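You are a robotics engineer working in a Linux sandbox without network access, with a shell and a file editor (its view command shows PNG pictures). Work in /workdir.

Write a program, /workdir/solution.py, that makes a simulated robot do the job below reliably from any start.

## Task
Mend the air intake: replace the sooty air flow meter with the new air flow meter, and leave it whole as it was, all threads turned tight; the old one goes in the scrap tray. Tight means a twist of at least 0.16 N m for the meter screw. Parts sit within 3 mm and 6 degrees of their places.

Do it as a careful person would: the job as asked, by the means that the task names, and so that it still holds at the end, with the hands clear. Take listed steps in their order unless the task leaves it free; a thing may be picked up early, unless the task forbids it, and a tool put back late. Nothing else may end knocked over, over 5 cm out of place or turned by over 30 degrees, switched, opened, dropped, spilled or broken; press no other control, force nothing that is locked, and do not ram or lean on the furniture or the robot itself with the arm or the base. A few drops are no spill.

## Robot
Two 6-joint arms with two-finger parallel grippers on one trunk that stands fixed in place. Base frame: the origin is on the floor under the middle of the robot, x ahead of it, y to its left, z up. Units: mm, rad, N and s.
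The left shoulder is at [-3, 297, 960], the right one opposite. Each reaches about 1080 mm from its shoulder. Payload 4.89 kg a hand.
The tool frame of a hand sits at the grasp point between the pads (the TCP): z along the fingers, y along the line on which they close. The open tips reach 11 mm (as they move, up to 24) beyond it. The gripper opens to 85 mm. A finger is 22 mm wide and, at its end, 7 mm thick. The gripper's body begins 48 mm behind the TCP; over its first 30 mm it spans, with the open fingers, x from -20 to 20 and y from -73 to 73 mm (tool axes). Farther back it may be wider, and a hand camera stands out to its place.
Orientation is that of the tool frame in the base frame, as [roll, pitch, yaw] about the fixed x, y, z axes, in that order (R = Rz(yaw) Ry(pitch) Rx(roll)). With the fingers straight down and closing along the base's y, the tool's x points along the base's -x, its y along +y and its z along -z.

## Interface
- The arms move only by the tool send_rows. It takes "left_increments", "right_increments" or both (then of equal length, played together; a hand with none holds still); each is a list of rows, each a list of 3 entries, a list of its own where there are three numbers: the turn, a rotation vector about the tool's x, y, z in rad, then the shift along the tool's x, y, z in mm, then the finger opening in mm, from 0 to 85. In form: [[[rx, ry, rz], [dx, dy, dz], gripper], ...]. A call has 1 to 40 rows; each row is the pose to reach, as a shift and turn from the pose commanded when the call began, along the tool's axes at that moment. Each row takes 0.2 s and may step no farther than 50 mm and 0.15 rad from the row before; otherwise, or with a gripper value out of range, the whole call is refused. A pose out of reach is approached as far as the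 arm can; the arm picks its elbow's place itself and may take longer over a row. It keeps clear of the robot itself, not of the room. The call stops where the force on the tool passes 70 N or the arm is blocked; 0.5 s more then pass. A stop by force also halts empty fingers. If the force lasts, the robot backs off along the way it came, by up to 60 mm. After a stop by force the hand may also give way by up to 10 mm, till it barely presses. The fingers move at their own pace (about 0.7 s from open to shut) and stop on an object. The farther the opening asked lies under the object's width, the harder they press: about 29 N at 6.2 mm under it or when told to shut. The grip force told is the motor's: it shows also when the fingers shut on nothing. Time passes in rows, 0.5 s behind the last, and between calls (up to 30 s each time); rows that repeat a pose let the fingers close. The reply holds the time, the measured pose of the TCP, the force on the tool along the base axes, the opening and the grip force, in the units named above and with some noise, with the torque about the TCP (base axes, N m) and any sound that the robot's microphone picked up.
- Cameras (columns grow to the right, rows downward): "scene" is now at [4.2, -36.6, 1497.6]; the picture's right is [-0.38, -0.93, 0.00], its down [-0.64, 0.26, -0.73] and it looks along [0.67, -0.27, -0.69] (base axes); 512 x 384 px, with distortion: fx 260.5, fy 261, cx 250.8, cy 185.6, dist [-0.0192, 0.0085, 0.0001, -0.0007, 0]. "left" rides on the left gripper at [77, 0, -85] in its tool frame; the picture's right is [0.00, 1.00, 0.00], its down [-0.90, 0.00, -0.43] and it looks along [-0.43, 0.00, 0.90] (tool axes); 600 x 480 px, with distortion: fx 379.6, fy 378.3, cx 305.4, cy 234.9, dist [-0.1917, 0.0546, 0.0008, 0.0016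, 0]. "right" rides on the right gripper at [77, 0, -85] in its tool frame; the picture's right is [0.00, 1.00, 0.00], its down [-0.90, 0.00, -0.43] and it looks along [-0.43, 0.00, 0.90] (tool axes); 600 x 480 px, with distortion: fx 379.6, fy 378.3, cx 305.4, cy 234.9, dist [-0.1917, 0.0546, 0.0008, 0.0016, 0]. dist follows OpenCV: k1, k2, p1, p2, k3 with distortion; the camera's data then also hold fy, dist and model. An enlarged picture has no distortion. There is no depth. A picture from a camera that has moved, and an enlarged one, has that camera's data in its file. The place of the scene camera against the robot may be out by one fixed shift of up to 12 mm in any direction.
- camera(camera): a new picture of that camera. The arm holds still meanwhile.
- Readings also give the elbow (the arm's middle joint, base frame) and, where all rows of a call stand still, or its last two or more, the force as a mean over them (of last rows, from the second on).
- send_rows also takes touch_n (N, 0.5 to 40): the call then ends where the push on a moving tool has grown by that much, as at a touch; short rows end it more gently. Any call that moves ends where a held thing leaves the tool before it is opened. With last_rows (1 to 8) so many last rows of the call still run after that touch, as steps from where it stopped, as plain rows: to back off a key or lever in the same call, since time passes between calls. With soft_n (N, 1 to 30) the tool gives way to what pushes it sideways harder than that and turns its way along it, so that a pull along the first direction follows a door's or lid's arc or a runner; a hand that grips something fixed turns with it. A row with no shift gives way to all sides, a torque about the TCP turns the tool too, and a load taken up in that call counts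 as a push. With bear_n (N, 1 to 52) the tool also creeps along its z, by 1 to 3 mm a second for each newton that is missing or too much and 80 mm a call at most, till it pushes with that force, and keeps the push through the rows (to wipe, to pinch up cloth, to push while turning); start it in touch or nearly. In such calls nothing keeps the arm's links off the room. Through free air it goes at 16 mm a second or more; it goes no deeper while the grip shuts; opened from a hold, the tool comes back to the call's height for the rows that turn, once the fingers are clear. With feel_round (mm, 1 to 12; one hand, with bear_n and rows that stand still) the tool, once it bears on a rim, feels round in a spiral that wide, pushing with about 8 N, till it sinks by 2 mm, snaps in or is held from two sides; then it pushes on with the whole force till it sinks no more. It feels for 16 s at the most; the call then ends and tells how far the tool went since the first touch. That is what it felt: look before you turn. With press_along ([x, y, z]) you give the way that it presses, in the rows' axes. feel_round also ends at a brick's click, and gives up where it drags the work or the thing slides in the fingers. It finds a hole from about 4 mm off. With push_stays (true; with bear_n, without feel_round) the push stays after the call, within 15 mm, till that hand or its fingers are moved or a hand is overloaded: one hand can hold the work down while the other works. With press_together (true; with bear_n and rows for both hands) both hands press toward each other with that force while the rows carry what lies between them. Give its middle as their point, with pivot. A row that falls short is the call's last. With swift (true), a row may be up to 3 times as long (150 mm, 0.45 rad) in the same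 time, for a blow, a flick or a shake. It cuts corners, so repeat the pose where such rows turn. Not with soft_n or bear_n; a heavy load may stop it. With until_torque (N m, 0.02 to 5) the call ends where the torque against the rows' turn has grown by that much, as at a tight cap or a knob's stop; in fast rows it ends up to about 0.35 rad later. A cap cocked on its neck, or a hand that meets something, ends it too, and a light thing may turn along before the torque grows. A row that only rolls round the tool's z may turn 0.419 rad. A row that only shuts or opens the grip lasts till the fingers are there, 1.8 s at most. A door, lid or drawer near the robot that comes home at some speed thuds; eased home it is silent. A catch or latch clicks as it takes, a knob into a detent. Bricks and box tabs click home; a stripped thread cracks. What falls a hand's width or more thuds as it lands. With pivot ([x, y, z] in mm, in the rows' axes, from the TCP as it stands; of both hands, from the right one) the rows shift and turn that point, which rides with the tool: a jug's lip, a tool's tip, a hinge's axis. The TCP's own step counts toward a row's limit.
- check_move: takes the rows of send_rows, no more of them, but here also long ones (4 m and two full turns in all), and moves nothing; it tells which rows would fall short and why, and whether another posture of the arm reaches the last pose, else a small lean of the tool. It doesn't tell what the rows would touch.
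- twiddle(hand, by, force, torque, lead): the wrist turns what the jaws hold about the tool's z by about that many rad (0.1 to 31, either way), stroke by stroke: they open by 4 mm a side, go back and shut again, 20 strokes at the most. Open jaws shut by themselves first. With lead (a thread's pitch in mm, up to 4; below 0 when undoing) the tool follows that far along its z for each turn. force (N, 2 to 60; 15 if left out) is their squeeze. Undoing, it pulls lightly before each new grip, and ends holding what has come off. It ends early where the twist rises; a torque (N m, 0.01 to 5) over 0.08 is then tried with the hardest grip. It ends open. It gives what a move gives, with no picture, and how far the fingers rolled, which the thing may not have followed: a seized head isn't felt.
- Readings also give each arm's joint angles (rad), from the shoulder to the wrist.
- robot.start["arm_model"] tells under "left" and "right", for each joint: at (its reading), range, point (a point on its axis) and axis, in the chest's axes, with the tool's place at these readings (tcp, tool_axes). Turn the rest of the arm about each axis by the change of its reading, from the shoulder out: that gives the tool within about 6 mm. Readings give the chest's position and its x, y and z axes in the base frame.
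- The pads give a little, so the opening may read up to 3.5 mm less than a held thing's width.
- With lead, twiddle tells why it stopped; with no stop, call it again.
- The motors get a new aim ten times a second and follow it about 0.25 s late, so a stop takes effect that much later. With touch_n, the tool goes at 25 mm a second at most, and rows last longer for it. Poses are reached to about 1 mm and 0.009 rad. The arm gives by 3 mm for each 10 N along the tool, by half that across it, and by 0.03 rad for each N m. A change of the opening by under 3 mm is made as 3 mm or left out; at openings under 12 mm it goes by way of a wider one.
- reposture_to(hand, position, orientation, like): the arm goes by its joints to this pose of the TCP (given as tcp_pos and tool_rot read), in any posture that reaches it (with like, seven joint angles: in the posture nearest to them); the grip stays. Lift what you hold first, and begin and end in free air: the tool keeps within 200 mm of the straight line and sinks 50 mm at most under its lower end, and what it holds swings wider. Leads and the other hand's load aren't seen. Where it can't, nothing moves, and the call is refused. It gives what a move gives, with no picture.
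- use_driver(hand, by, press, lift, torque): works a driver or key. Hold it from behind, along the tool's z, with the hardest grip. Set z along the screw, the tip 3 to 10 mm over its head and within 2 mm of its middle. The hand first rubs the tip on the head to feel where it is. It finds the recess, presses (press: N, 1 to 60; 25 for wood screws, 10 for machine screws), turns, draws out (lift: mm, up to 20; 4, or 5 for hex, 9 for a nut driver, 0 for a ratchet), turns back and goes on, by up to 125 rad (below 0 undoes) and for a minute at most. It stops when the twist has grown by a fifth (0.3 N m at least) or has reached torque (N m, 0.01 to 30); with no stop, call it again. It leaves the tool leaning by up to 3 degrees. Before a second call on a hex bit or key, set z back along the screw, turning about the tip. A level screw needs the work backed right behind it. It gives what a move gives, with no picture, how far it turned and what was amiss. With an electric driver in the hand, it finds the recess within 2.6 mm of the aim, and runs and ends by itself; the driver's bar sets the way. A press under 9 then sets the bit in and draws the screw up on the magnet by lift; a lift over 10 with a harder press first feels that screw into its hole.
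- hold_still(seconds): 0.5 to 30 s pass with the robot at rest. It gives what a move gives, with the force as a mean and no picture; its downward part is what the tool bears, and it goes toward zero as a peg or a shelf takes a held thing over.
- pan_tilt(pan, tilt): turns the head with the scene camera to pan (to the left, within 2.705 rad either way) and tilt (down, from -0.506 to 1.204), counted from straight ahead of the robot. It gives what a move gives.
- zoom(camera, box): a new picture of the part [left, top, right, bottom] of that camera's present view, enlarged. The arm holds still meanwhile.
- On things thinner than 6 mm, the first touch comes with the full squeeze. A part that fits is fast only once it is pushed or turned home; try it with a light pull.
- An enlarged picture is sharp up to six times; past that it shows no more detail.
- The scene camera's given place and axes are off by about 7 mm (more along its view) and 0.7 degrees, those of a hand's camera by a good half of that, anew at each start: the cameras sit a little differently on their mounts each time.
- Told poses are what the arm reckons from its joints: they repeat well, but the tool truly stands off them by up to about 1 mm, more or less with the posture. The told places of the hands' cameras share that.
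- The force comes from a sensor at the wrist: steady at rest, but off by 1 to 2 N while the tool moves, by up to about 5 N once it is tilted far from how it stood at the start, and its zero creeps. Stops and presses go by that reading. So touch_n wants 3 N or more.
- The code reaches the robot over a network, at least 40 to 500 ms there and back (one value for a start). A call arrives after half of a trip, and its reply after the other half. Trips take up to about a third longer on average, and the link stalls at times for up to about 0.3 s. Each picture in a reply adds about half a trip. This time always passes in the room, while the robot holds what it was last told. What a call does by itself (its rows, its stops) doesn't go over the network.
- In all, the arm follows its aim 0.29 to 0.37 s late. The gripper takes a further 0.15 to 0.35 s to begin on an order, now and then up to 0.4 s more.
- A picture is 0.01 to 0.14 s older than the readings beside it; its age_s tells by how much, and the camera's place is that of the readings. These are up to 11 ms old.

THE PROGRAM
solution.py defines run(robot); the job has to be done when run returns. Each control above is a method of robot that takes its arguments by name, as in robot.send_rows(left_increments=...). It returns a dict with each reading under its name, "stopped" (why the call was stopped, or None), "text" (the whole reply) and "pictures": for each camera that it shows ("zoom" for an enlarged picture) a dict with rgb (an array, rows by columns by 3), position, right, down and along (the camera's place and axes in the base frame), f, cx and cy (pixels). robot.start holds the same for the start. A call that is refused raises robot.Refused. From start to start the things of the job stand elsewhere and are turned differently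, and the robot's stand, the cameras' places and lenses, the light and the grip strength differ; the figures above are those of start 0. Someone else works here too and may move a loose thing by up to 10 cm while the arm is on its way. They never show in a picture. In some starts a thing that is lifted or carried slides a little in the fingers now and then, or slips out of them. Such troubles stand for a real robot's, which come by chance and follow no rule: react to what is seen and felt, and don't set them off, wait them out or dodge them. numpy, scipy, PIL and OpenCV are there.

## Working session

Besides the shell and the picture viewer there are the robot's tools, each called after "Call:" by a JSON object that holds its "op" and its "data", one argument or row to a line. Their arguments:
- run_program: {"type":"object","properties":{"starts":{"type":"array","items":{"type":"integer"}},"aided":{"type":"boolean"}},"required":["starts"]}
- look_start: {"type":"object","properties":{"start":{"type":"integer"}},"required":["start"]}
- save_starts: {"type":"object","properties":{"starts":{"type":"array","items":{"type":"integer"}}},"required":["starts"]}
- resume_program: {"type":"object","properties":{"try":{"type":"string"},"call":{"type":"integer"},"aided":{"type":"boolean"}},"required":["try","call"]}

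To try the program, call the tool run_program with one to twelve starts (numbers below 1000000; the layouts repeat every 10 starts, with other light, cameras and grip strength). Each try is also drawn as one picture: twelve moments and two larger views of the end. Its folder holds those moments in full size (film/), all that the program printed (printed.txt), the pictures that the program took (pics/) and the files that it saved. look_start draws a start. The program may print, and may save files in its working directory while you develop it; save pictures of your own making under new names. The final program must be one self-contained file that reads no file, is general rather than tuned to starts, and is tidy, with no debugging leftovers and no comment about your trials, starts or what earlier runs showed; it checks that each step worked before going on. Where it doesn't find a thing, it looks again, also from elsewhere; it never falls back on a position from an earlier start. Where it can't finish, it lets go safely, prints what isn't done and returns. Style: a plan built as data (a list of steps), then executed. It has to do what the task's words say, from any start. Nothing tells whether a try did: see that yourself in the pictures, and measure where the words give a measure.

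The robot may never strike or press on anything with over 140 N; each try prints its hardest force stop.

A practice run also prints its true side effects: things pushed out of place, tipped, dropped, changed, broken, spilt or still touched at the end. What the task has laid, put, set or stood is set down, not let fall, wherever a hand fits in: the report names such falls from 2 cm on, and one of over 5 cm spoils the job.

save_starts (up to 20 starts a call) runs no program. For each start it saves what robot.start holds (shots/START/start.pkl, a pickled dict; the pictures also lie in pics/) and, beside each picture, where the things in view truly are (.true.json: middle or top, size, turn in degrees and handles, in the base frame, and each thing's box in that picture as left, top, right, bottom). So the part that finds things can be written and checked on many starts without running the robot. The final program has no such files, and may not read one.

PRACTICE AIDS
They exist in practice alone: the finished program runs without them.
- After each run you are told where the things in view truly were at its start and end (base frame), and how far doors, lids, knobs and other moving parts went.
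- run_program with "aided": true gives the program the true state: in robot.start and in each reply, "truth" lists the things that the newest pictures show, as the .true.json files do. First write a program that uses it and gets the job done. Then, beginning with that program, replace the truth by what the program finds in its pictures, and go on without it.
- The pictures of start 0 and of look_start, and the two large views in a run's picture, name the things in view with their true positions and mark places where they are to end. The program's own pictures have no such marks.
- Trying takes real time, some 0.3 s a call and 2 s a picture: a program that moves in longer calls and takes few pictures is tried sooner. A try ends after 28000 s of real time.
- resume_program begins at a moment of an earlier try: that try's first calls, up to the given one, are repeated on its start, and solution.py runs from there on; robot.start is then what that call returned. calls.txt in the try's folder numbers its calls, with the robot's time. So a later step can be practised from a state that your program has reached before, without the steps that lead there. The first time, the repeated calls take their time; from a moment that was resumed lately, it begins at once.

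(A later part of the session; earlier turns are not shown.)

```bash
cd /workdir; ls; ls dev; wc -l dev/p*.py; ls runs | tail -8; nproc; free -g
```

```text
dev
pics
runs
shots
solution.py
start0
base.py
build.py
e1.py
e10.py
e11.py
e2.py
e3.py
e4.py
e5.py
e6.py
e7.py
e8.py
e9.py
ed.py
kin2.py
kin_test.py
lib.py
mont.py
mount16.npy
mount2.npy
mount20.npy
mount21.npy
mount22.npy
mount23.npy
mount24.npy
mount25.npy
mount26.npy
mount27.npy
mount28.npy
mount29.npy
mount4.npy
mount5.npy
old
p00_head.py
p10_arm.py
p20_view.py
p25_eye.py
p30_shape.py
p35_things.py
p40_room.py
p50_sight.py
p60_job.py
p62_driver.py
p64_screws.py
p90_plan.py
show.sh
t1.py
t10.py
t11.py
t12.py
t13.py
t14.py
t15.py
t2.py
t3.py
t4.py
t5.py
t6.py
t7.py
t8.py
t9.py
x1.py
x2.py
x3.py
x4.py
xdev.py
xtra.py
   12 dev/p00_head.py
  277 dev/p10_arm.py
  187 dev/p20_view.py
   41 dev/p25_eye.py
  280 dev/p30_shape.py
  111 dev/p35_things.py
  150 dev/p40_room.py
  365 dev/p50_sight.py
  276 dev/p60_job.py
  123 dev/p62_driver.py
  159 dev/p64_screws.py
   51 dev/p90_plan.py
 2032 total
025_start5
026_start5
027_start5
028_start5
029_start40
029_start41
029_start42
029_start43
2
               total        used        free      shared  buff/cache   available
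Mem:               3           0           3           0           0           3
Swap:              0           0           0
```

```bash
cd /workdir/dev; cat p00_head.py p10_arm.py p20_view.py p25_eye.py
```

```text
"""Replace the sooty air flow meter of the air intake with the new one."""
import collections
import functools
import itertools
import math

import cv2
import numpy as np
from scipy import ndimage
from scipy.optimize import least_squares
from scipy.spatial import ConvexHull
from scipy.spatial.transform import Rotation


# ---------------------------------------------------------------- geometry

UP = np.array([0.0, 0.0, 1.0])
CAMERA_AT = np.array([77.0, 0.0, -85.0])
GIVE = 0.3  # mm that an arm gives along the tool for each N


class Trouble(Exception):
    """A step did not work out."""


class Slipped(Trouble):
    """The thing in the fingers has left them, at about the given pose."""

    def __init__(self, name, pose):
        super().__init__(f"the {name} slipped out of the fingers")
        self.name, self.pose = name, pose


def unit(v):
    v = np.asarray(v, float)
    return v / np.linalg.norm(v)


def turn(vector):
    return Rotation.from_rotvec(vector).as_matrix()


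def turn_of(matrix):
    return Rotation.from_matrix(matrix).as_rotvec()


def rz(angle):
    return turn([0.0, 0.0, angle])


def heading(yaw):
    return np.array([math.cos(yaw), math.sin(yaw), 0.0])


def yaw_of(v):
    return math.atan2(v[1], v[0])


def wrap(angle, period=2 * math.pi):
    return (angle + period / 2) % period - period / 2


def flat(v):
    return np.array([v[0], v[1], 0.0])


def at_height(p, z):
    return np.array([p[0], p[1], z])


def facing(yaw, lean=0.0):
    """Tool axes with the fingers down, leaning towards yaw, and the camera behind them."""
    return rz(yaw + math.pi) @ np.diag([1.0, -1.0, -1.0]) @ turn([0.0, -lean, 0.0])


def finger_reach(width):
    """How far the finger tips stand beyond the TCP at this opening."""
    return 24.0 - 57.15 + math.sqrt(57.15 ** 2 - (width / 2 - 6.5) ** 2)


class Pose:
    """Where a thing is: its origin and its axes."""

    def __init__(self, p, R=None):
        self.p, self.R = np.array(p, float), np.eye(3) if R is None else np.array(R, float)

    def __call__(self, points):
        return np.asarray(points, float) @ self.R.T + self.p

    def __matmul__(self, other):
        return Pose(self(other.p), self.R @ other.R)

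    def inverse(self):
        return Pose(-self.p @ self.R, self.R.T)

    @property
    def yaw(self):
        return yaw_of(self.R[:, 0])

    @property
    def tilt(self):
        return math.acos(min(1.0, max(-1.0, self.R[2, 2])))

    def moved(self, shift):
        return Pose(self.p + shift, self.R)

    def backed(self, distance):
        """The same pose, that far back along its own z."""
        return self.moved(-distance * self.R[:, 2])


class Chain:
    """Kinematics of one arm, from the model that the robot gives."""

    def __init__(self, model, chest, axes):
        self.used = [i for i, a in enumerate(model["axis"]) if np.linalg.norm(a) > 0.5]
        self.zero = np.array(model["at"])[self.used]
        self.range = np.array(model["range"])[self.used]
        self.points = np.array(model["point"])[self.used] @ axes + chest
        self.axes = np.array([unit(model["axis"][i]) for i in self.used]) @ axes
        self.tcp = np.array(model["tcp"]) @ axes + chest
        self.tool = Rotation.from_matrix(axes.T @ np.array(model["tool_axes"]).T).as_matrix()
        self.roll_sign = math.copysign(1.0, self.axes[5] @ self.tool[:, 2])
        self.span = np.linalg.norm(np.diff(np.vstack([self.points[1:], self.tcp]), axis=0), axis=1).sum()

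    def forward(self, q):
        turns = turn(self.axes * (q - self.zero)[:, None])
        R, t, points, axes = np.eye(3), np.zeros(3), [], []
        for point, axis, step in zip(self.points, self.axes, turns):
            points.append(R @ point + t)
            axes.append(R @ axis)
            t = t + R @ (point - step @ point)
            R = R @ step
        return R @ self.tcp + t, R @ self.tool, np.array(points), np.array(axes)

    def solve(self, tool, q):
        """Joint angles near q for a pose, or None. The last joint is left unbounded."""
        low, high = self.range[:, 0].copy(), self.range[:, 1].copy()
        low[2], low[5], high[5] = 0.12, -20.0, 20.0
        q = np.clip(q, low, high)
        for _ in range(40):
            here, axes_now, points, axes = self.forward(q)
            miss = np.r_[tool.p - here, 300 * turn_of(tool.R @ axes_now.T)]
            if np.linalg.norm(miss) < 0.3:
                return q
            J = np.c_[np.cross(axes, here - points), 300 * axes].T
            step = np.linalg.solve(J.T @ J + 25 * np.eye(6), J.T @ miss)
            q = np.clip(q + step * min(1.0, 0.4 / np.abs(step).max()), low, high)
        return None

    def allows(self, q, margin=0.04):
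        return q is not None and np.all(q > self.range[:, 0] + margin) and np.all(q < self.range[:, 1] - margin)

    def posture(self, tool):
        """Joint angles for a pose in the usual elbow-up posture, or None if out of reach."""
        if np.linalg.norm(tool.p - self.points[1]) > self.span:
            return None
        q = self.solve(tool, self.zero)
        if q is not None:
            q[5] = wrap(q[5])
        return q if self.allows(q, 0.08) else None

    def line(self, start, q, goal):
        """A straight move as a function of 0 to 1, rolled the way round that the last joint
        allows, and the angle that it turns through."""
        z = start.R.T @ goal.R[:, 2]
        swing = np.cross(UP, z)
        swing *= math.atan2(np.linalg.norm(swing), z[2]) / max(np.linalg.norm(swing), 1e-9)
        roll = turn_of((start.R @ turn(swing)).T @ goal.R)[2]

        def along(s):
            return Pose(start.p + s * (goal.p - start.p), start.R @ turn(s * swing) @ rz(s * roll))

        if abs(q[5]) + abs(roll) + np.linalg.norm(swing) > 2.0:
            for s in (0.25, 0.5, 0.75, 1.0):
                solved = self.solve(along(s), q)
                q = q if solved is None else solved
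            if abs(q[5]) > math.pi:
                roll -= math.copysign(2 * math.pi, q[5]) * self.roll_sign
        return along, math.hypot(np.linalg.norm(swing), roll)


# ---------------------------------------------------------------- one arm

class Arm:
    """One arm with its gripper: moves in base coordinates and keeps the newest readings."""

    def __init__(self, robot, side):
        self.robot, self.side = robot, side
        start = robot.start
        self.chain = Chain(start["arm_model"][side], np.array(start["chest position"], float),
                           np.array(start["chest axes"], float))
        self.base = flat(self.chain.points[0])
        self.read(start)
        self.opening = min(85.0, self.width)
        self.aim, self.landings = self.tool, 1
        self.load = self.stopped = None

    def read(self, reply):
        self.tool = Pose(reply[self.side + "_tcp_pos"],
                         Rotation.from_euler("xyz", reply[self.side + "_tool_rot"]).as_matrix())
        self.force = np.array(reply[self.side + "_contact_force"], float)
        self.moment = np.array(reply[self.side + "_moment"], float)
        self.width = float(reply[self.side + "_width"])
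        self.q = np.array(reply[self.side + "_joint angles"], float)[self.chain.used]
        return reply

    @property
    def roll(self):
        """How far the last joint has turned the tool about its z."""
        return self.chain.roll_sign * self.q[5]

    def call(self, name, **arguments):
        """Use a control that moves this arm; raises Slipped if its load has gone."""
        try:
            reply = self.read(getattr(self.robot, name)(**arguments))
        except self.robot.Refused as refusal:
            raise Trouble(f"the robot refused {name}: {refusal}")
        self.aim, self.landings, self.stopped = self.tool, 1, reply["stopped"]
        self.check_load()
        return reply

    def check_load(self):
        if self.load and self.width < 0.6 * self.load.width:
            lost, self.load = self.load, None
            raise Slipped(lost.name, self.tool @ lost.in_hand)

    def send(self, rows, **options):
        """Play rows of (turn, shift) in the tool's axes. Each call lands a little off its aim,
        so the commanded pose is tracked as a running mean of the landings."""
        aim, landings = self.aim @ Pose(rows[-1][1], turn(rows[-1][0])), self.landings
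        rows = [[[float(x) for x in r], [float(x) for x in d], self.opening] for r, d in rows]
        reply = self.call("send_rows", **{self.side + "_increments": rows}, **options)
        off, twist = self.tool.p - aim.p, turn_of(aim.R.T @ self.tool.R)
        if reply["stopped"]:
            return reply
        if "bear_n" in options:
            self.aim, self.landings = aim.backed(-(off - GIVE * self.force) @ aim.R[:, 2]), landings
        elif np.linalg.norm(off) < 1.6 and np.linalg.norm(twist) < 0.025:
            self.landings = min(landings + 1, 4)
            self.aim = Pose(aim.p + off / self.landings, aim.R @ turn(twist / self.landings))
        return reply

    def move(self, *goals, step=45.0, pace=0.14, **options):
        """Go along straight lines through some poses; returns why it stopped, or None."""
        poses, start, q = [], self.aim, self.q
        for goal in goals:
            along, angle = self.chain.line(start, q, goal)
            n = max(1, math.ceil(max(np.linalg.norm(goal.p - start.p) / step, angle / pace)))
            poses += [along(k / n) for k in range(1, n + 1)]
            start, q = goal, self.chain.posture(goal)
            q = self.q if q is None else q
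        while poses:
            rows = [self.aim.inverse() @ pose for pose in poses[:40]]
            poses = poses[40:]
            stopped = self.send([(turn_of(row.R), row.p) for row in rows], **options)["stopped"]
            if stopped:
                return stopped
        return None

    def go(self, *goals, **options):
        """A move through free air, which has to arrive."""
        for way in (goals, goals[-1:]):
            stopped = self.move(*way, **options)
            if stopped:
                raise Trouble(f"the {self.side} arm was stopped: {stopped}")
            miss = goals[-1].inverse() @ self.tool
            if np.linalg.norm(miss.p) < 2.5 and np.linalg.norm(turn_of(miss.R)) < 0.03:
                return
            if np.linalg.norm(miss.p) > 30.0 or np.linalg.norm(turn_of(miss.R)) > 0.3:
                break
        raise Trouble(f"the {self.side} arm does not reach {np.round(goals[-1].p)}")

    def feel(self, goal, force=5.0, step=3.0):
        """Go towards a pose till something is touched; returns how far short it stopped."""
        start = self.tool.p
        self.move(goal, step=step, touch_n=force)
        return float((goal.p - self.tool.p) @ unit(goal.p - start))

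    def grip(self, opening):
        self.opening = float(opening)
        self.send([(np.zeros(3), np.zeros(3))])
        return self.width

    def rest(self, seconds=0.5):
        """The mean force while the robot stands still."""
        self.read(self.robot.hold_still(seconds=seconds))
        self.check_load()
        return self.force


# ---------------------------------------------------------------- pictures

class View:
    """A picture with its camera. mount (turn, shift in the camera's axes) corrects the told pose."""

    def __init__(self, picture, mount):
        self.rgb = np.ascontiguousarray(picture["rgb"]).astype(np.uint8)
        self.told_p = np.array(picture["position"], float)
        axes = np.array([picture["right"], picture["down"], picture["along"]], float).T
        self.told_R = Rotation.from_matrix(axes).as_matrix()
        self.focal = np.array([picture["f"], picture.get("fy", picture["f"])], float)
        self.centre = np.array([picture["cx"], picture["cy"]], float)
        dist = picture.get("dist")
        self.dist = np.zeros(5) if dist is None else np.array(dist, float)
        self.size = np.array(self.rgb.shape[1::-1], float)
        self.remount(mount)

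    def remount(self, mount):
        self.p = self.told_p + self.told_R @ mount[3:]
        self.R = self.told_R @ turn(mount[:3])

    def project(self, points):
        local = (np.asarray(points, float) - self.p) @ self.R
        depth = np.maximum(local[..., 2], 1.0)
        x, y = local[..., 0] / depth, local[..., 1] / depth
        if self.dist.any():
            k1, k2, p1, p2, k3 = self.dist
            r2 = np.minimum(x * x + y * y, 2.5)
            gain = 1 + r2 * (k1 + r2 * (k2 + r2 * k3))
            x, y = (x * gain + 2 * p1 * x * y + p2 * (r2 + 2 * x * x),
                    y * gain + p1 * (r2 + 2 * y * y) + 2 * p2 * x * y)
        return np.stack([x, y], -1) * self.focal + self.centre

    def rays(self, pixels):
        pixels = np.asarray(pixels, float)
        xy = (pixels.reshape(-1, 2) - self.centre) / self.focal
        if self.dist.any():
            xy = cv2.undistortPoints(xy[:, None], np.eye(3), self.dist)[:, 0]
        rays = np.c_[xy, np.ones(len(xy))] @ self.R.T
        return (rays / np.linalg.norm(rays, axis=1, keepdims=True)).reshape(pixels.shape[:-1] + (3,))

    def on_level(self, pixels, z):
        rays = self.rays(pixels)
        return self.p + rays * ((z - self.p[2]) / np.minimum(rays[..., 2], -1e-3))[..., None]

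    def scale(self, point):
        """Pixels for each mm at that point."""
        return self.focal[0] / max((np.asarray(point) - self.p) @ self.R[:, 2], 1.0)

    def shows(self, points, margin=2.0):
        pixels = self.project(points)
        return np.all((pixels > margin) & (pixels < self.size - 1 - margin), axis=-1)

    def sample(self, image, points):
        """Values of an image of this view at a 2-D array of points in the room."""
        pixels = self.project(points).astype(np.float32)
        return cv2.remap(image, pixels, None, cv2.INTER_LINEAR, borderMode=cv2.BORDER_REPLICATE)

    def logs(self):
        """Logarithms of red, green and blue, so that steps count alike in light and shadow."""
        return np.log(cv2.GaussianBlur(self.rgb.astype(np.float32), (0, 0), 0.9) + 8.0)


def brightness(view):
    return view.logs.mean(axis=2)


def darkness(view):
    return -brightness(view)


def whiteness(view):
    return view.logs.min(axis=2)


def warmth(view):
    return view.logs[..., 0] - view.logs[..., 2]


def redness(view):
    return view.logs[..., 0] - view.logs[..., 1]


def greenness(view):
    return view.logs[..., 1] - (view.logs[..., 0] + view.logs[..., 2]) / 2


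def blackness(view):
    """High on dark, colourless things; the bench stays low even where it lies in shadow."""
    return 5.0 - brightness(view) - 2.0 * warmth(view)


def drabness(view):
    """High on dark, dull things, also against the red tray."""
    return darkness(view) - 2.0 * redness(view)


def level_grid(centre, half, pitch):
    """A square of points on the level of centre; rows run along y, columns along x."""
    steps = np.arange(-half, half + pitch / 2, pitch)
    x, y = np.meshgrid(steps, steps)
    return np.asarray(centre, float) + np.stack([x, y, 0 * x], -1)


def meet(sightings):
    """The point nearest to the rays (view, pixel), and how far the worst ray misses it."""
    A, b, parts = np.zeros((3, 3)), np.zeros(3), []
    for view, pixel in sightings:
        ray = view.rays(pixel)
        across = np.eye(3) - np.outer(ray, ray)
        A, b = A + across, b + across @ view.p
        parts.append((across, view.p))
    point = np.linalg.lstsq(A, b, rcond=None)[0]
    return point, max(np.linalg.norm(across @ (point - p)) for across, p in parts)


def round_scores(view, image, centre, half, inner, outer):
    """For level points about centre, how far the image within the inner radii stands above all
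    four quarters of the band between the outer radii. Returns the points and their scores."""
    pitch = inner[1] / 10
    n = math.ceil(outer[1] / pitch)
    grid = level_grid(centre, half + n * pitch, pitch)
    patch = view.sample(image, grid)
    y, x = np.mgrid[-n:n + 1, -n:n + 1] * pitch
    r = np.hypot(x, y)

    def mean(where):
        return cv2.filter2D(patch, -1, (where / where.sum()).astype(np.float32))[n:-n, n:-n]

    band = (r >= outer[0]) & (r <= outer[1])
    quarters = [mean(band & side) for side in (x > abs(y), x < -abs(y), y > abs(x), y < -abs(x))]
    scores = mean((r >= inner[0]) & (r <= inner[1])) - (np.max(quarters, axis=0) + np.mean(quarters, axis=0)) / 2
    grid = grid[n:-n, n:-n]
    return grid, np.where(view.shows(grid), scores, -1.0)


def trace_circle(view, image, centre, radius, reach, ridge=False):
    """Fit a level circle, within reach of a guess, to the edge where the image falls outwards,
    or to its ridge. Returns its centre, its radius and the share of the rim that lies on it."""
    angles = np.linspace(0, 2 * math.pi, 72, endpoint=False)
    spokes = np.stack([np.cos(angles), np.sin(angles), 0 * angles], -1)
    centre, share = np.array(centre, float), 0.0
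    for span in (reach, max(reach / 2.5, 0.5)):
        steps = radius + np.linspace(-span, span, 41)
        values = view.sample(image, centre + spokes[:, None] * steps[None, :, None])
        values = ndimage.gaussian_filter1d(values, 1.0, axis=1)
        peaks = values - values.min(axis=1, keepdims=True) if ridge else -np.gradient(values, axis=1)
        weight = np.clip(peaks - 0.6 * peaks.max(axis=1, keepdims=True), 0, None) + 1e-12
        weight *= np.abs(np.arange(41) - peaks.argmax(axis=1)[:, None]) <= 10
        rim = spokes[:, :2] * ((weight * steps).sum(axis=1) / weight.sum(axis=1))[:, None]
        tolerance = max(0.08, 0.5 / view.scale(centre))
        fit = least_squares(lambda x: np.linalg.norm(rim - x[:2], axis=1) - x[2], [0.0, 0.0, radius],
                            loss="cauchy", f_scale=tolerance)
        centre, radius = centre + [fit.x[0], fit.x[1], 0.0], fit.x[2]
        share = np.mean(np.abs(fit.fun) < 2 * tolerance)
    return centre, radius, share


def find_hole(view, guess, radius, reach, contrast=0.3):
    """The middle of a dark round hole on the level of the guess, or None."""
    image = darkness(view)
    grid, scores = round_scores(view, image, guess, reach, (0, 0.9 * radius), (1.1 * radius, 1.4 * radius))
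    best = np.unravel_index(scores.argmax(), scores.shape)
    if scores[best] < contrast:
        return None
    centre, found, share = trace_circle(view, image, grid[best], radius, 0.25 * radius)
    return centre if share > 0.6 and abs(found / radius - 1) < 0.12 else None


def fit_mount(sightings, marks, apart):
    """The camera's error on its mount and the places of two level marks, that far apart, from
    sightings (view, number of the mark, pixel). Also returns the misses in mm."""
    spread = np.array([0.005] * 3 + [2.5] * 3)

    def misses(x):
        a, b = places = x[6:].reshape(2, 3)
        out = [0.1 * x[:6] / spread, [3 * (np.linalg.norm(a - b) - apart), 3 * (a[2] - b[2])]]
        for view, k, pixel in sightings:
            view.remount(x[:6])
            out.append((view.project(places[k]) - pixel) / view.scale(places[k]))
        return np.concatenate(out)

    fit = least_squares(misses, np.r_[np.zeros(6), np.ravel(marks)], x_scale=np.r_[spread, np.ones(6)])
    return fit.x[:6], fit.x[6:].reshape(2, 3), np.abs(misses(fit.x)[8:])


class Eye:
    """A camera of the robot; arm is the arm that carries it, if any."""

    def __init__(self, robot, name, arm=None):
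        self.robot, self.name, self.arm = robot, name, arm
        self.mount = np.zeros(6)
        self.wide = View(robot.start["pictures"][name], self.mount)
        if arm:
            self.in_tool = arm.tool.inverse() @ Pose(self.wide.told_p, self.wide.told_R)

    def view(self, picture):
        view = View(picture, self.mount)
        arm = self.arm
        view.hand = hand_parts(arm.tool, arm.width)[:2] if arm else []
        view.load = [(arm.tool @ arm.load.in_hand)(part) for part in arm.load.parts] if arm and arm.load else []
        return view

    def picture(self):
        picture = self.robot.camera(camera=self.name)["pictures"][self.name]
        self.wide = View(picture, self.mount)
        return self.view(picture)

    def look(self, target, half):
        """An enlarged picture of what lies within half mm of target."""
        wide = self.wide
        if self.arm:
            camera = self.arm.tool @ self.in_tool
            wide.told_p, wide.told_R = camera.p, camera.R
        wide.remount(self.mount)
        angles = np.linspace(0, 2 * math.pi, 12, endpoint=False)
        ray = unit(target - wide.p)
        right = unit(np.cross(wide.R[:, 1], ray))
        rim = target + half * (np.outer(np.cos(angles), right) + np.outer(np.sin(angles), np.cross(ray, right)))
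        pixels = wide.project(rim)
        low, high = pixels.min(axis=0), pixels.max(axis=0)
        extent = np.minimum(np.maximum(high - low, wide.size / 8), wide.size)
        low = np.clip((low + high - extent) / 2, 0, wide.size - extent)
        box = [float(x) for x in np.r_[low, low + extent]]
        return self.view(self.robot.zoom(camera=self.name, box=box)["pictures"]["zoom"])
```

```bash
cd /workdir/dev; cat p30_shape.py p35_things.py p40_room.py
```

```text
# ---------------------------------------------------------------- shapes and their outlines

def block(x, y, z, edge=0.0):
    """Corners of a box, given by its three ranges, with its edges rounded off."""
    corners = np.array([[a, b, c] for a in x for b in y for c in z], float)
    if not edge:
        return corners
    inward = np.sign(corners.mean(axis=0) - corners) * edge
    bevels = np.array([[0, 1, 1], [1, 0, 1], [1, 1, 0], [1, 0.3, 0.3], [0.3, 1, 0.3], [0.3, 0.3, 1]])
    return (corners[:, None] + inward[:, None] * bevels).reshape(-1, 3)


def lathe(profile, x=0.0, y=0.0, sides=24):
    """A round solid about an upright axis, from (radius, height) pairs."""
    a = np.linspace(0, 2 * math.pi, sides, endpoint=False)
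    return np.vstack([np.c_[x + r * np.cos(a), y + r * np.sin(a), np.full(sides, z)] for r, z in profile])


def slab(corners, z):
    return np.array([[x, y, h] for x, y in corners for h in z], float)


class Solid:
    """Convex parts at a pose in the room."""

    def __init__(self, parts, pose):
        self.pose, self.parts = pose, [pose(part) for part in parts]
        self.faces = [np.unique(ConvexHull(part).equations.round(4), axis=0) for part in self.parts]

    def distance(self, points):
        """How far points are outside, never overstated; below 0 inside."""
        return np.min([(points @ f[:, :3].T + f[:, 3]).max(axis=-1) for f in self.faces], axis=0)

    def hides(self, eye, points):
        hidden = np.zeros(points.shape[:-1], bool)
        for f in self.faces:
            rate = (points - eye) @ f[:, :3].T
            at = -(f[:, :3] @ eye + f[:, 3]) / np.where(rate == 0, 1e-9, rate)
            enter, leave = np.where(rate < 0, at, 0.0).max(axis=-1), np.where(rate >= 0, at, 1.0).min(axis=-1)
            hidden |= enter < np.minimum(leave, 0.995)
        return hidden


def skin(parts, gap):
    """Points spread over a model's corners and edges, about gap apart."""
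    points = []
    for part in parts:
        for a, b in itertools.combinations(part[ConvexHull(part).vertices], 2):
            points.append(np.linspace(a, b, 2 + int(np.linalg.norm(a - b) / gap)))
    points = np.vstack(points)
    points = points[Solid(parts, Pose(np.zeros(3))).distance(points) > -0.8]
    chosen, far = [], np.linalg.norm(points - points.mean(axis=0), axis=1)
    while far.max() > gap or not chosen:
        chosen.append(points[far.argmax()])
        far = np.minimum(far if len(chosen) > 1 else np.inf, np.linalg.norm(points - chosen[-1], axis=1))
    return np.array(chosen)


def paint(view, parts, shrink=1):
    """The mask that convex parts (in room coordinates) cover in a view, made smaller by shrink."""
    mask = np.zeros((int(view.size[1]) // shrink, int(view.size[0]) // shrink), np.uint8)
    for part in parts:
        part = part[(part - view.p) @ view.R[:, 2] > 10.0]
        if len(part):
            pixels = np.clip((view.project(part) + 0.5) / shrink - 0.5, -4000, 4000)
            cv2.fillConvexPoly(mask, cv2.convexHull(np.round(pixels * 8).astype(np.int32)), 1, shift=3)
    return mask


def outline(view, parts, pose, gap, ignored):
    """Points of the model that form its outline in a view, with their outward normals there."""
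    placed = [pose(part) for part in parts]
    cover = paint(view, placed) | ignored
    points, normals = [np.zeros((0, 3))], [np.zeros((0, 2))]
    for world in placed:
        pixels = view.project(world)
        hull = cv2.convexHull(pixels.astype(np.float32), returnPoints=False)[:, 0]
        hull = np.r_[hull, hull[0]]
        edges = np.diff(pixels[hull], axis=0)
        lengths = np.linalg.norm(edges, axis=1) + 1e-9
        ends = np.cumsum(lengths)
        along = np.arange(gap / 2, min(ends[-1], 6000.0), gap)
        k = np.searchsorted(ends, along)
        s = (1 - (ends[k] - along) / lengths[k])[:, None]
        points.append(world[hull[k]] * (1 - s) + world[hull[k + 1]] * s)
        normals.append(edges[k][:, ::-1] * [1, -1] / lengths[k][:, None])
    points, normals = np.vstack(points), np.vstack(normals)
    inside = view.shows(points, 5.0)
    points, normals = points[inside], normals[inside]
    outside = np.round(view.project(points) + 2.5 * normals).astype(int)
    free = cover[outside[:, 1], outside[:, 0]] == 0
    return points[free], normals[free]


def find_edges(image, pixels, normals, reach, least):
    """Offsets along the normals to the best fall of the image, and whether there is one."""
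    steps = np.arange(-math.ceil(reach) - 2, math.ceil(reach) + 3, dtype=float)
    lines = (pixels[:, None] + normals[:, None] * steps[None, :, None]).astype(np.float32)
    profile = cv2.remap(image, lines, None, cv2.INTER_LINEAR, borderMode=cv2.BORDER_REPLICATE)
    fall = profile[:, :-2] - profile[:, 2:]
    steps = steps[1:-1]
    best = (fall * np.exp(-0.5 * (steps / (reach + 1)) ** 2))[:, 1:-1].argmax(axis=1) + 1
    rows = np.arange(len(best))
    before, peak, after = fall[rows, best - 1], fall[rows, best], fall[rows, best + 1]
    shift = np.clip((after - before) / np.maximum(4 * peak - 2 * before - 2 * after, 1e-6), -0.5, 0.5)
    return steps[best] + shift, peak > least


def fit_outline(views, feature, parts, pose, stiff, reaches, least, solids=(), ignored=None, axes=np.eye(3)):
    """Move a model till its outline lies on the edges where the feature falls outwards. stiff
    holds the expected errors (turns about and shifts along axes; 0 locks one), reaches the search
    widths in mm. Returns the pose and the share of the outline that found its edge."""
    stiff = np.array(stiff, float)
    free = stiff > 0
    images = [feature(view) for view in views]
    ignored = ignored or [0] * len(views)
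    first, total, share = pose, np.zeros(6), 0.0
    for reach in reaches:
        rows, misses, count = [np.zeros((0, 6))], [np.zeros(0)], 0
        for view, image, mask in zip(views, images, ignored):
            scale = view.scale(pose.p)
            world, normals = outline(view, parts, pose, max(3.0, 0.4 * scale), mask)
            for solid in solids:
                seen = ~solid.hides(view.p, world)
                world, normals = world[seen], normals[seen]
            if not len(world):
                continue
            pixels = view.project(world)
            offsets, good = find_edges(image, pixels, normals, max(1.5, reach * scale), least)
            pull = np.stack([((view.project(world + 0.1 * e) - pixels) * normals).sum(axis=1) for e in np.eye(3)], -1)
            rows.append((np.c_[np.cross(world - pose.p, pull) @ axes, pull @ axes] * 10 / scale)[good])
            misses.append(offsets[good] / scale)
            count += len(world)
        J, miss = np.vstack(rows)[:, free], np.concatenate(misses)
        if len(miss) < 8:
            return first, 0.0
        width = max(reach / 3, 0.5 / scale, 0.1)
        hold, step = (3 * width / stiff[free]) ** 2, np.zeros(free.sum())
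        for _ in range(6):
            weight = 1 / (1 + ((miss - J @ step) / width) ** 2)
            step = np.linalg.solve(J.T @ (J * weight[:, None]) + np.diag(hold),
                                   J.T @ (miss * weight) - hold * total[free])
        share = np.sum(np.abs(miss - J @ step) < max(0.4, 1.2 / scale)) / count
        total[free] += step
        full = np.zeros(6)
        full[free] = step
        pose = Pose(pose.p + axes @ full[3:], turn(axes @ full[:3]) @ pose.R)
    return pose, share


def blobs(image, levels, least, most):
    """Outlines of the patches that stand by each of the levels above the image's median."""
    areas = []
    for level in np.median(image) + np.array(levels):
        mask = cv2.morphologyEx((image > level).astype(np.uint8), cv2.MORPH_OPEN, np.ones((2, 2), np.uint8))
        for contour in cv2.findContours(mask, cv2.RETR_LIST, cv2.CHAIN_APPROX_SIMPLE)[0]:
            area, middle = cv2.contourArea(contour, True), contour[:, 0].mean(axis=0)
            if contour.min() < 2 or np.any(contour[:, 0].max(axis=0) > np.array(image.shape[::-1]) - 3):
                continue
            if least < -area < most and not any(abs(area / a - 1) < 0.06 and np.abs(middle - m).max() < 8 for a, m in areas):
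                areas.append((area, middle))
                yield contour


def centroid(mask):
    m = cv2.moments(mask, True)
    return np.array([m["m10"], m["m01"]]) / max(m["m00"], 1.0), m["m00"]


def lay_on_blob(view, contour, parts, level, period, convex):
    """The upright pose at which a model best covers a blob, and how well it does (0 to 1).
    The model's origin is on the given level; with none, the blob's size tells it."""
    shrink = 2 if cv2.contourArea(contour) > 1200 else 1
    blob = np.zeros((int(view.size[1]) // shrink, int(view.size[0]) // shrink), np.uint8)
    cv2.fillPoly(blob, [(cv2.convexHull(contour) if convex else contour) * 8 // shrink], 1, shift=3)
    pixel, area = centroid(blob)
    corners = np.vstack(parts)
    middle = (corners.min(axis=0) + corners.max(axis=0)) / 2
    ray = view.rays(pixel * shrink)
    if ray[2] > -0.2:
        return None, 0.0
    distance = 600.0 if level is None else (level + middle[2] - view.p[2]) / ray[2]

    def lay(yaw, distance):
        aim = pixel
        for step in range(3):
            ray = view.rays(aim * shrink)
            if level is not None:
                distance = (level + middle[2] - view.p[2]) / min(ray[2], -0.1)
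            pose = Pose(view.p + distance * ray - rz(yaw) @ middle, rz(yaw))
            mask = paint(view, [pose(part) for part in parts], shrink)
            painted, covered = centroid(mask)
            if not covered or (step == 0 and level is not None and not 0.4 < covered / area < 2.5):
                return 0.0, yaw, distance, pose
            aim, distance = aim + pixel - painted, distance * math.sqrt(covered / area)
        both = cv2.countNonZero(mask & blob)
        return both / (covered + area - both), yaw, distance, pose

    best = (0.0, 0.0, distance, None)
    for yaw in np.arange(0.0, period - 0.01, math.pi / 8):
        best = max(best, lay(yaw, best[2]), key=lambda b: b[0])
    for step in (0.2, 0.1, 0.05) if best[0] > 0.5 else ():
        best = max(best, lay(best[1] - step, best[2]), lay(best[1] + step, best[2]), key=lambda b: b[0])
    return best[3], best[0]


def spot(view, image, levels, parts, level, period, fits=lambda pose: True, convex=True, least=0.7):
    """The upright pose of a model that best explains some bright blob of the image, or None."""
    best = (least, None)
    for contour in blobs(image, levels, 60, image.size / 3):
        pose, score = lay_on_blob(view, contour, parts, level, period, convex)
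        if score > best[0] and fits(pose):
            best = (score, pose)
    return best[1]


def silhouette(view, image, around, size, ignored):
    """The patches near a point on which the image stands out from the background."""
    rows, columns = np.indices(image.shape)
    pixel = view.project(around)
    near = (np.hypot(columns - pixel[0], rows - pixel[1]) < size * view.scale(around)) & (ignored == 0)
    if near.sum() < 100:
        return np.zeros(image.shape, np.uint8)
    low, high = np.percentile(image[near], [45, 95])
    mask = cv2.morphologyEx(((image > 0.4 * low + 0.6 * high) & (ignored == 0)).astype(np.uint8),
                            cv2.MORPH_OPEN, np.ones((3, 3), np.uint8))
    labels, count = ndimage.label(mask)
    weights = np.bincount(labels[near], minlength=count + 1) * (np.arange(count + 1) > 0)
    return ndimage.binary_fill_holes((weights > 0.25 * weights.max())[labels]).astype(np.uint8)


def search_poses(views, feature, parts, around, solids, ignored):
    """The likeliest poses of a thing that may lie any way near a point, from its silhouettes in
    several views. solids are what it can neither enter nor be seen through."""
    points = skin(parts, 8.0)
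    middle = points.mean(axis=0)
    points, size = points - middle, np.linalg.norm(points - middle, axis=1).max()
    masks = [silhouette(view, feature(view), around, size, mask) for view, mask in zip(views, ignored)]
    if not all(mask.any() for mask in masks):
        return []
    around = meet([(view, centroid(mask)[0]) for view, mask in zip(views, masks)])[0]

    pitch, n = size / 14, 22
    grid = around + pitch * np.moveaxis(np.mgrid[-n:n + 1, -n:n + 1, -n:n + 1], 0, -1).reshape(2 * n + 1, -1, 3)
    outside = sum(np.clip(-solid.distance(grid), 0, None) for solid in solids)
    for view, mask, unknown in zip(views, masks, ignored):
        away = view.sample(cv2.distanceTransform(1 - (mask | unknown), cv2.DIST_L2, 3), grid) / view.scale(around)
        for solid in solids:
            away[solid.hides(view.p, grid)] = 0.0
        outside = np.maximum(outside, away)
    outside = ndimage.gaussian_filter(outside.reshape([2 * n + 1] * 3), 0.5)
    field = np.stack([outside, *np.gradient(outside, pitch)], -1)

    turns = Rotation.random(900, random_state=1).as_matrix()
    shifts = np.zeros((len(turns), 1, 3))
    for step in range(24):
        arms = points @ turns.transpose(0, 2, 1)
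        cells = np.clip(np.round((arms + shifts) / pitch).astype(int) + n, 0, 2 * n)
        values = field[cells[..., 0], cells[..., 1], cells[..., 2]]
        cost, push = (values[..., 0] ** 2).mean(axis=1), -values[..., 1:] * values[..., :1]
        shifts += 2.5 * push.mean(axis=1, keepdims=True)
        turns = turn(4.0 * np.cross(arms, push).mean(axis=1) / size ** 2) @ turns
        if step in (7, 15):
            keep = np.argsort(cost)[:len(cost) // 3]
            turns, shifts = turns[keep], shifts[keep]

    small = [mask[2::4, 2::4][:mask.shape[0] // 4, :mask.shape[1] // 4] for mask in masks]
    ranked = []
    for R, shift, miss in zip(turns, shifts[:, 0], cost):
        pose = Pose(around + shift - R @ middle, R)
        covered = [(paint(view, [pose(part) for part in parts], 4) & mask).sum() / max(mask.sum(), 1)
                   for view, mask in zip(views, small)]
        ranked.append((np.mean(covered) - 0.1 * math.sqrt(miss), pose))
    poses = []
    for _, pose in sorted(ranked, key=lambda r: -r[0]):
        if all(np.linalg.norm(turn_of(pose.R.T @ other.R)) > 0.5 for other in poses):
            poses.append(pose)
    return poses[:3]


# ---------------------------------------------------------------- the things of the job

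def pipe(radius, x, z):
    return lathe([(radius, x[0]), (radius, x[1])], sides=16)[:, [2, 0, 1]] + [0, 0, z]


# A meter's origin lies on its probe's axis under the flange; y points to the connector.
EARS = np.array([[-25.0, 5.0, 0.0], [24.0, -11.0, 0.0]])
EAR_TOP, PROBE, HEAD_TOP = 6.2, 44.0, 18.0
METER = [block((-13.7, 13.7), (-12.7, 12.7), (0, 17.8), 1.5), block((-11.6, 11.6), (10, 26.8), (4.3, 13.6), 1.4),
         lathe([(8.0, 0), (8.0, 2.1 - PROBE), (5.9, -PROBE)], sides=20),
         slab([(-13, -11.4), (-13, 11.7), (-22, 10.1), (-22, 0.6)], (0, 6.1)),
         slab([(13, -11.2), (13, 11.0), (21, -7.1), (21, -16.1)], (0, 6.1))]
METER += [lathe([(6.5, 0), (6.5, 6.1)], x, y, 16) for x, y, _ in EARS]

# The intake shares the frame of the meter that sits in it.
SEAT = 95.0
INTAKE = [block((-141, 104), (-60, 60), (-SEAT, 6 - SEAT)), pipe(35, (-50, 90), -42), pipe(41, (-132, -48), -42),
          block((68, 76), (-44, 44), (-89, 2))]

# A screw's origin is the middle of its head's top, which stands this high over a meter's flange.
SCREW_TIGHT, SCREW_FREE = 10.2, 15.0
SCREW_HEAD, SCREW_LENGTH, SCREW_RING, PITCH = 9.0, 15.5, 3.25, 0.8
RECESS, STROKE, TIGHT = 3.4, 1.5 * math.pi, 0.16
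SCREW = [lathe([(3.8, 0), (4.5, -1), (4.5, -3.7)], sides=12), lathe([(2.5, -3.7), (2.5, -SCREW_LENGTH)], sides=12)]

# The driver's origin is its tip; its flats face y and every 60 degrees from there.
HEXAGON = [15.25 * heading(k * math.pi / 3)[:2] for k in range(6)]
HANDLE = [np.vstack([slab(HEXAGON, (79.5, 119.2)), lathe([(13.4, 75.4), (12.9, 122.5), (9.5, 126.2)], sides=18)]),
          lathe([(11.0, 56), (12.3, 60.6), (10.6, 69)], sides=18)]
SHANK = [lathe([(2.8, 6.6), (3, 7.5), (3, 56)], sides=16)]
DRIVER = HANDLE + [lathe([(0.8, 0), (3, 7), (3, 56)], sides=12)]

# What stands on the bench has its origin on the bench.
STAND_TOP, STAND_HOLE = 50.0, 9.75
STAND = [block((-42, 42), (-70, 70), (0, STAND_TOP))]
STAND_HOLES = np.array([[0.0, -36.0, STAND_TOP], [0.0, 36.0, STAND_TOP]])
RACK_TOP, RACK_DEPTH, RACK_HOLE = 60.0, 55.0, 3.4
RACK = [block((-45, 45), (-30, 30), (0, RACK_TOP)), block((-45, 45), (-70, -30), (0, 20))]
TRAY_FLOOR = 4.0
TRAY = [block((-68, 68), (-53, 53), (0, TRAY_FLOOR))]
TRAY += [block(x, y, (0, 25)) for s in (-1, 1) for x, y in (((s * 62, s * 69), (-50, 50)), ((-65, 65), (s * 47, s * 54)))]
LEAFLET = [np.array([[x, y, z] for x in (-210, 210) for y, z in ((0, 0), (160, 0), (153, 265))], float)]
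BENCH = [block((-3000, 3000), (-3000, 3000), (-100, 0))]

Kind = collections.namedtuple("Kind", "parts seen feature levels height period")
KINDS = {
    "stand": Kind(STAND, STAND, warmth, np.arange(0.1, 0.6, 0.07), 0.0, math.pi),
    "rack": Kind(RACK, RACK, warmth, np.arange(0.1, 0.6, 0.07), 0.0, 2 * math.pi),
    "tray": Kind(TRAY, [np.vstack(TRAY)], redness, np.arange(0.35, 0.9, 0.13), 0.0, math.pi),
    "leaflet": Kind(LEAFLET, [LEAFLET[0][[0, 2, 3, 5]]], whiteness, np.arange(0.1, 0.9, 0.04), 0.0, 2 * math.pi),
    "intake": Kind(INTAKE, INTAKE, blackness, np.arange(0.2, 1.2, 0.14), SEAT, 2 * math.pi),
    "driver": Kind(DRIVER, HANDLE, greenness, np.arange(0.2, 0.65, 0.1), RACK_TOP - RACK_DEPTH, 0.1),
    "new meter": Kind(METER, METER, blackness, np.arange(0.5, 1.6, 0.2), None, None),
    "old meter": Kind(METER, METER, drabness, np.arange(0.2, 1.0, 0.15), None, None),
}
EDGES = {"driver": (greenness, 0.05), "new meter": (darkness, 0.08), "old meter": (drabness, 0.08)}

Grasp = collections.namedtuple("Grasp", "tool width cost")


def grasp_at(tips, along, closing, width, cost=0.0):
    """A grasp in a thing's frame: where the shut finger tips are, and the ways in which the
    fingers point and close."""
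    along, closing = unit(along), unit(closing)
    axes = np.column_stack([np.cross(closing, along), closing, along])
    return Grasp(Pose(np.asarray(tips, float) - finger_reach(width) * along, axes), width, cost)


def meter_grasps():
    """Across the head above the wings, or from the head's back to the connector's end."""
    for side in (-1, 1):
        for angle in np.radians(np.arange(-90, 91, 15)):
            s, c = math.sin(angle), math.cos(angle)
            yield grasp_at([0, -6 * s, 8 + 11 * abs(s)], [0, -s, -c], [side, 0, 0], 28.0, 0.1)
            if angle < 1.4:
                yield grasp_at([-9 * s, 7, 3.8 + 11 * abs(s)], [-s, 0, -c], [0, side, 0], 40.0)


RACK_LEANS = np.radians(np.arange(0, 51, 5))


def driver_grasps(leans):
    """On the handle, best on its flats, with the fingers leaning away from the blade's line."""
    for k, lean, depth in itertools.product(range(12), leans, (13.0, 8.0, 3.0)):
        closing = heading(math.pi / 2 + k * math.pi / 6)
        along = math.sin(lean) * np.cross(closing, UP) - math.cos(lean) * UP
        tips = (102.0 - 8.0 * math.cos(lean) ** 8) * UP + depth * along
        yield grasp_at(tips, along, closing, 30.5 if k % 2 else 27.0, 1.0 * (k % 2) + (13.0 - depth) / 10)


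class Load:
    """What a hand holds: its pose in the tool's frame, and the opening at which it is held."""

    def __init__(self, name, parts, in_hand, width):
        self.name, self.parts, self.in_hand, self.width = name, parts, in_hand, width
        self.points = skin(parts, 7.0)


def lying_meters(place):
    """Poses at which a meter rests on its probe's end and one side of its head, about a place."""
    corners = np.vstack(METER)
    poses = []
    for axis, angle in (([1, 0, 0], 81), ([-1, 0, 0], 68), ([0, 1, 0], 62), ([0, -1, 0], 61)):
        axes = turn(np.array(axis) * math.radians(angle))
        turned = corners @ axes.T
        origin = -at_height((turned.min(axis=0) + turned.max(axis=0)) / 2, turned[:, 2].min())
        poses += [Pose(place, rz(yaw)) @ Pose(origin, axes) for yaw in np.radians(np.arange(0, 360, 30))]
    return poses


# ---------------------------------------------------------------- keeping clear of things

def hand_balls(opening):
    """Groups of balls (x, y, z, radius) in the tool's axes that cover fingers, body and camera."""
    half = min(opening, 85.0) / 2
    tip = finger_reach(2 * half)
    fingers = [[(x, s * (half + y), tip - z, 0) for x in (-11, 0, 11) for y in (0, 7.5) for z in (0, 10, 20, 30)]
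               + [(0, s * (half + 13), tip - 44, 13), (0, s * (half + 15), tip - 62, 15)] for s in (-1, 1)]
    body = [(0, y, -68, 21) for y in (-half - 10, -20, 0, 20, half + 10)] + [(0, 0, -110, 40), (0, 0, -150, 42)]
    others = [body, [(82, 0, -97, 27), (50, 0, -120, 25)], [(0, 0, -195, 42), (0, 0, -245, 50)]]
    return [np.array(group, float) for group in fingers + others]


def round_balls(balls):
    """A convex part round some balls."""
    ways = np.array([w for w in itertools.product((-1, 0, 1), repeat=3) if any(w)], float)
    ways /= np.linalg.norm(ways, axis=1, keepdims=True)
    return (balls[:, None, :3] + balls[:, None, 3:] * ways).reshape(-1, 3)


def hand_parts(tool, opening):
    return [tool(round_balls(group)) for group in hand_balls(opening)]


def arm_balls(arm, q):
    """Balls in the room that cover an arm's wrist and forearm."""
    joints = arm.chain.forward(q)[2]
    line = np.vstack([np.linspace(joints[4], joints[3], 3), np.linspace(joints[3], joints[2], 6)[1:]])
    return np.c_[line, np.full(len(line), 52.0)]


class Room:
    """The things whose places are known, and ways for the arms between them."""

    def __init__(self):
        self.things = {}

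    def __getitem__(self, name):
        return self.things[name].pose

    def __contains__(self, name):
        return name in self.things

    def put(self, name, pose, parts=None):
        self.things[name] = Solid(parts or KINDS[name].parts, pose)

    def put_arm(self, arm):
        balls = arm_balls(arm, arm.q)
        parts = hand_parts(arm.tool, arm.width) + [round_balls(balls[:3]), round_balls(balls[2:])]
        self.put(arm.side + " arm", Pose(np.zeros(3)), parts)

    def remove(self, name):
        self.things.pop(name, None)

    def others(self, *names):
        return [solid for name, solid in self.things.items() if name not in names]

    def gap(self, balls, skip=()):
        return min([(solid.distance(balls[:, :3]) - balls[:, 3]).min() for solid in self.others(*skip)] + [200.0])

    def hand_gap(self, tool, opening, skip=()):
        balls = np.vstack(hand_balls(opening))
        return self.gap(np.c_[tool(balls[:, :3]), balls[:, 3]], skip)

    def clearance(self, arm, tool, opening=None, skip=(), q=None, loaded=True):
        """The least gap that an arm and its load keep at a pose; -inf if it is out of reach."""
        gap = self.hand_gap(tool, max(arm.opening, arm.width) if opening is None else opening, skip)
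        if loaded and arm.load:
            points = (tool @ arm.load.in_hand)(arm.load.points)
            gap = min(gap, self.gap(np.c_[points, np.zeros(len(points))], skip))
        if gap < -5.0:
            return gap
        q = arm.chain.posture(tool) if q is None else q
        return -math.inf if q is None else min(gap, self.gap(arm_balls(arm, q), skip))

    def passes(self, arm, goals, least):
        """Whether an arm gets through some poses on straight lines, keeping that clear."""
        start, q = arm.aim, arm.q
        for goal in goals:
            along, angle = arm.chain.line(start, q, goal)
            n = max(1, math.ceil(max(np.linalg.norm(goal.p - start.p) / 18.0, angle / 0.15)))
            for k in range(1, n + 1):
                q = arm.chain.solve(along(k / n), q)
                if not arm.chain.allows(q, 0.01) or self.clearance(arm, along(k / n), q=q) < least:
                    return False
            start = goal
        return True

    def ways(self, arm, goal):
        """Ways to a pose, the simplest first: straight, over the top, or by way of the arm's front."""
        def raised(tool, height):
            tool = Pose(at_height(tool.p, max(height, tool.p[2])), tool.R)
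            for _ in range(10):
                if arm.chain.posture(tool) is not None:
                    break
                tool = tool.moved(15.0 * unit(flat(arm.base - tool.p)))
            return tool

        yield [goal]
        level = self["bench"].p[2] if "bench" in self else arm.aim.p[2] - 200.0
        for upright in (False, True):
            for height in level + np.array([150.0, 200.0, 260.0, 320.0]):
                way = [raised(arm.aim, height), raised(goal, height), goal]
                if upright:
                    middle = flat(way[0].p + way[1].p) / 2 - arm.base
                    near = arm.base + min(np.linalg.norm(middle), 680.0) * unit(middle)
                    way.insert(1, Pose(at_height(near, height), facing(yaw_of(middle))))
                yield way

    def travel(self, arm, goal, opening=None):
        """Take an arm to a pose through free air."""
        if opening is not None and abs(opening - arm.opening) > 0.5:
            arm.opening = float(opening)
        ends = min(self.clearance(arm, arm.aim, q=arm.q), self.clearance(arm, goal))
        if ends == -math.inf:
            raise Trouble(f"the {arm.side} arm cannot reach {np.round(goal.p)}")
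        for least in (18.0, 8.0):
            for way in self.ways(arm, goal):
                if self.passes(arm, way, min(least, ends - 1.0)):
                    return arm.go(*way, step=32.0 if arm.load else 45.0)
        raise Trouble(f"there is no clear way for the {arm.side} arm to {np.round(goal.p)}")

    def stances(self, arm, target, distance, pitch, count, upright=False, skip=()):
        """Tool poses from which the hand's camera sees a point from ways as unlike as may be,
        about pitch away from straight down."""
        outward, options = yaw_of(target - arm.base), []
        screens = [solid for solid in self.others(*skip) if solid.distance(target[None])[0] > 3.0]
        for swing, more, farther in itertools.product(np.radians(np.arange(-150, 151, 30)), (0.0, 0.25, 0.5), (0.0, 50.0)):
            ray = math.sin(pitch + more) * heading(outward + swing) - math.cos(pitch + more) * UP
            axes = facing(outward + swing, more if upright else pitch + more - math.radians(14))
            camera = target - (distance + farther) * ray
            if not any(solid.hides(camera, target[None])[0] for solid in screens):
                cost = (1.5 if upright else 0.7) * more + farther / 400 + 0.01 * abs(swing)
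                options.append((Pose(camera - axes @ CAMERA_AT, axes), ray, cost, swing))
        chosen = []
        while options and len(chosen) < count:
            def worth(option):
                if chosen:
                    return min(np.linalg.norm(option[1] - c[1]) for c in chosen) - 1.5 * option[2]
                return -option[2] - 0.05 * abs(abs(option[3]) - (count > 1) * math.pi / 2)

            option = options.pop(max(range(len(options)), key=lambda k: worth(options[k])))
            if self.clearance(arm, option[0]) > 18.0:
                chosen.append(option)
        chosen.sort(key=lambda option: option[3])
        if chosen and np.trace(arm.aim.R.T @ chosen[-1][0].R) > np.trace(arm.aim.R.T @ chosen[0][0].R):
            chosen.reverse()
        return [option[0] for option in chosen]
```

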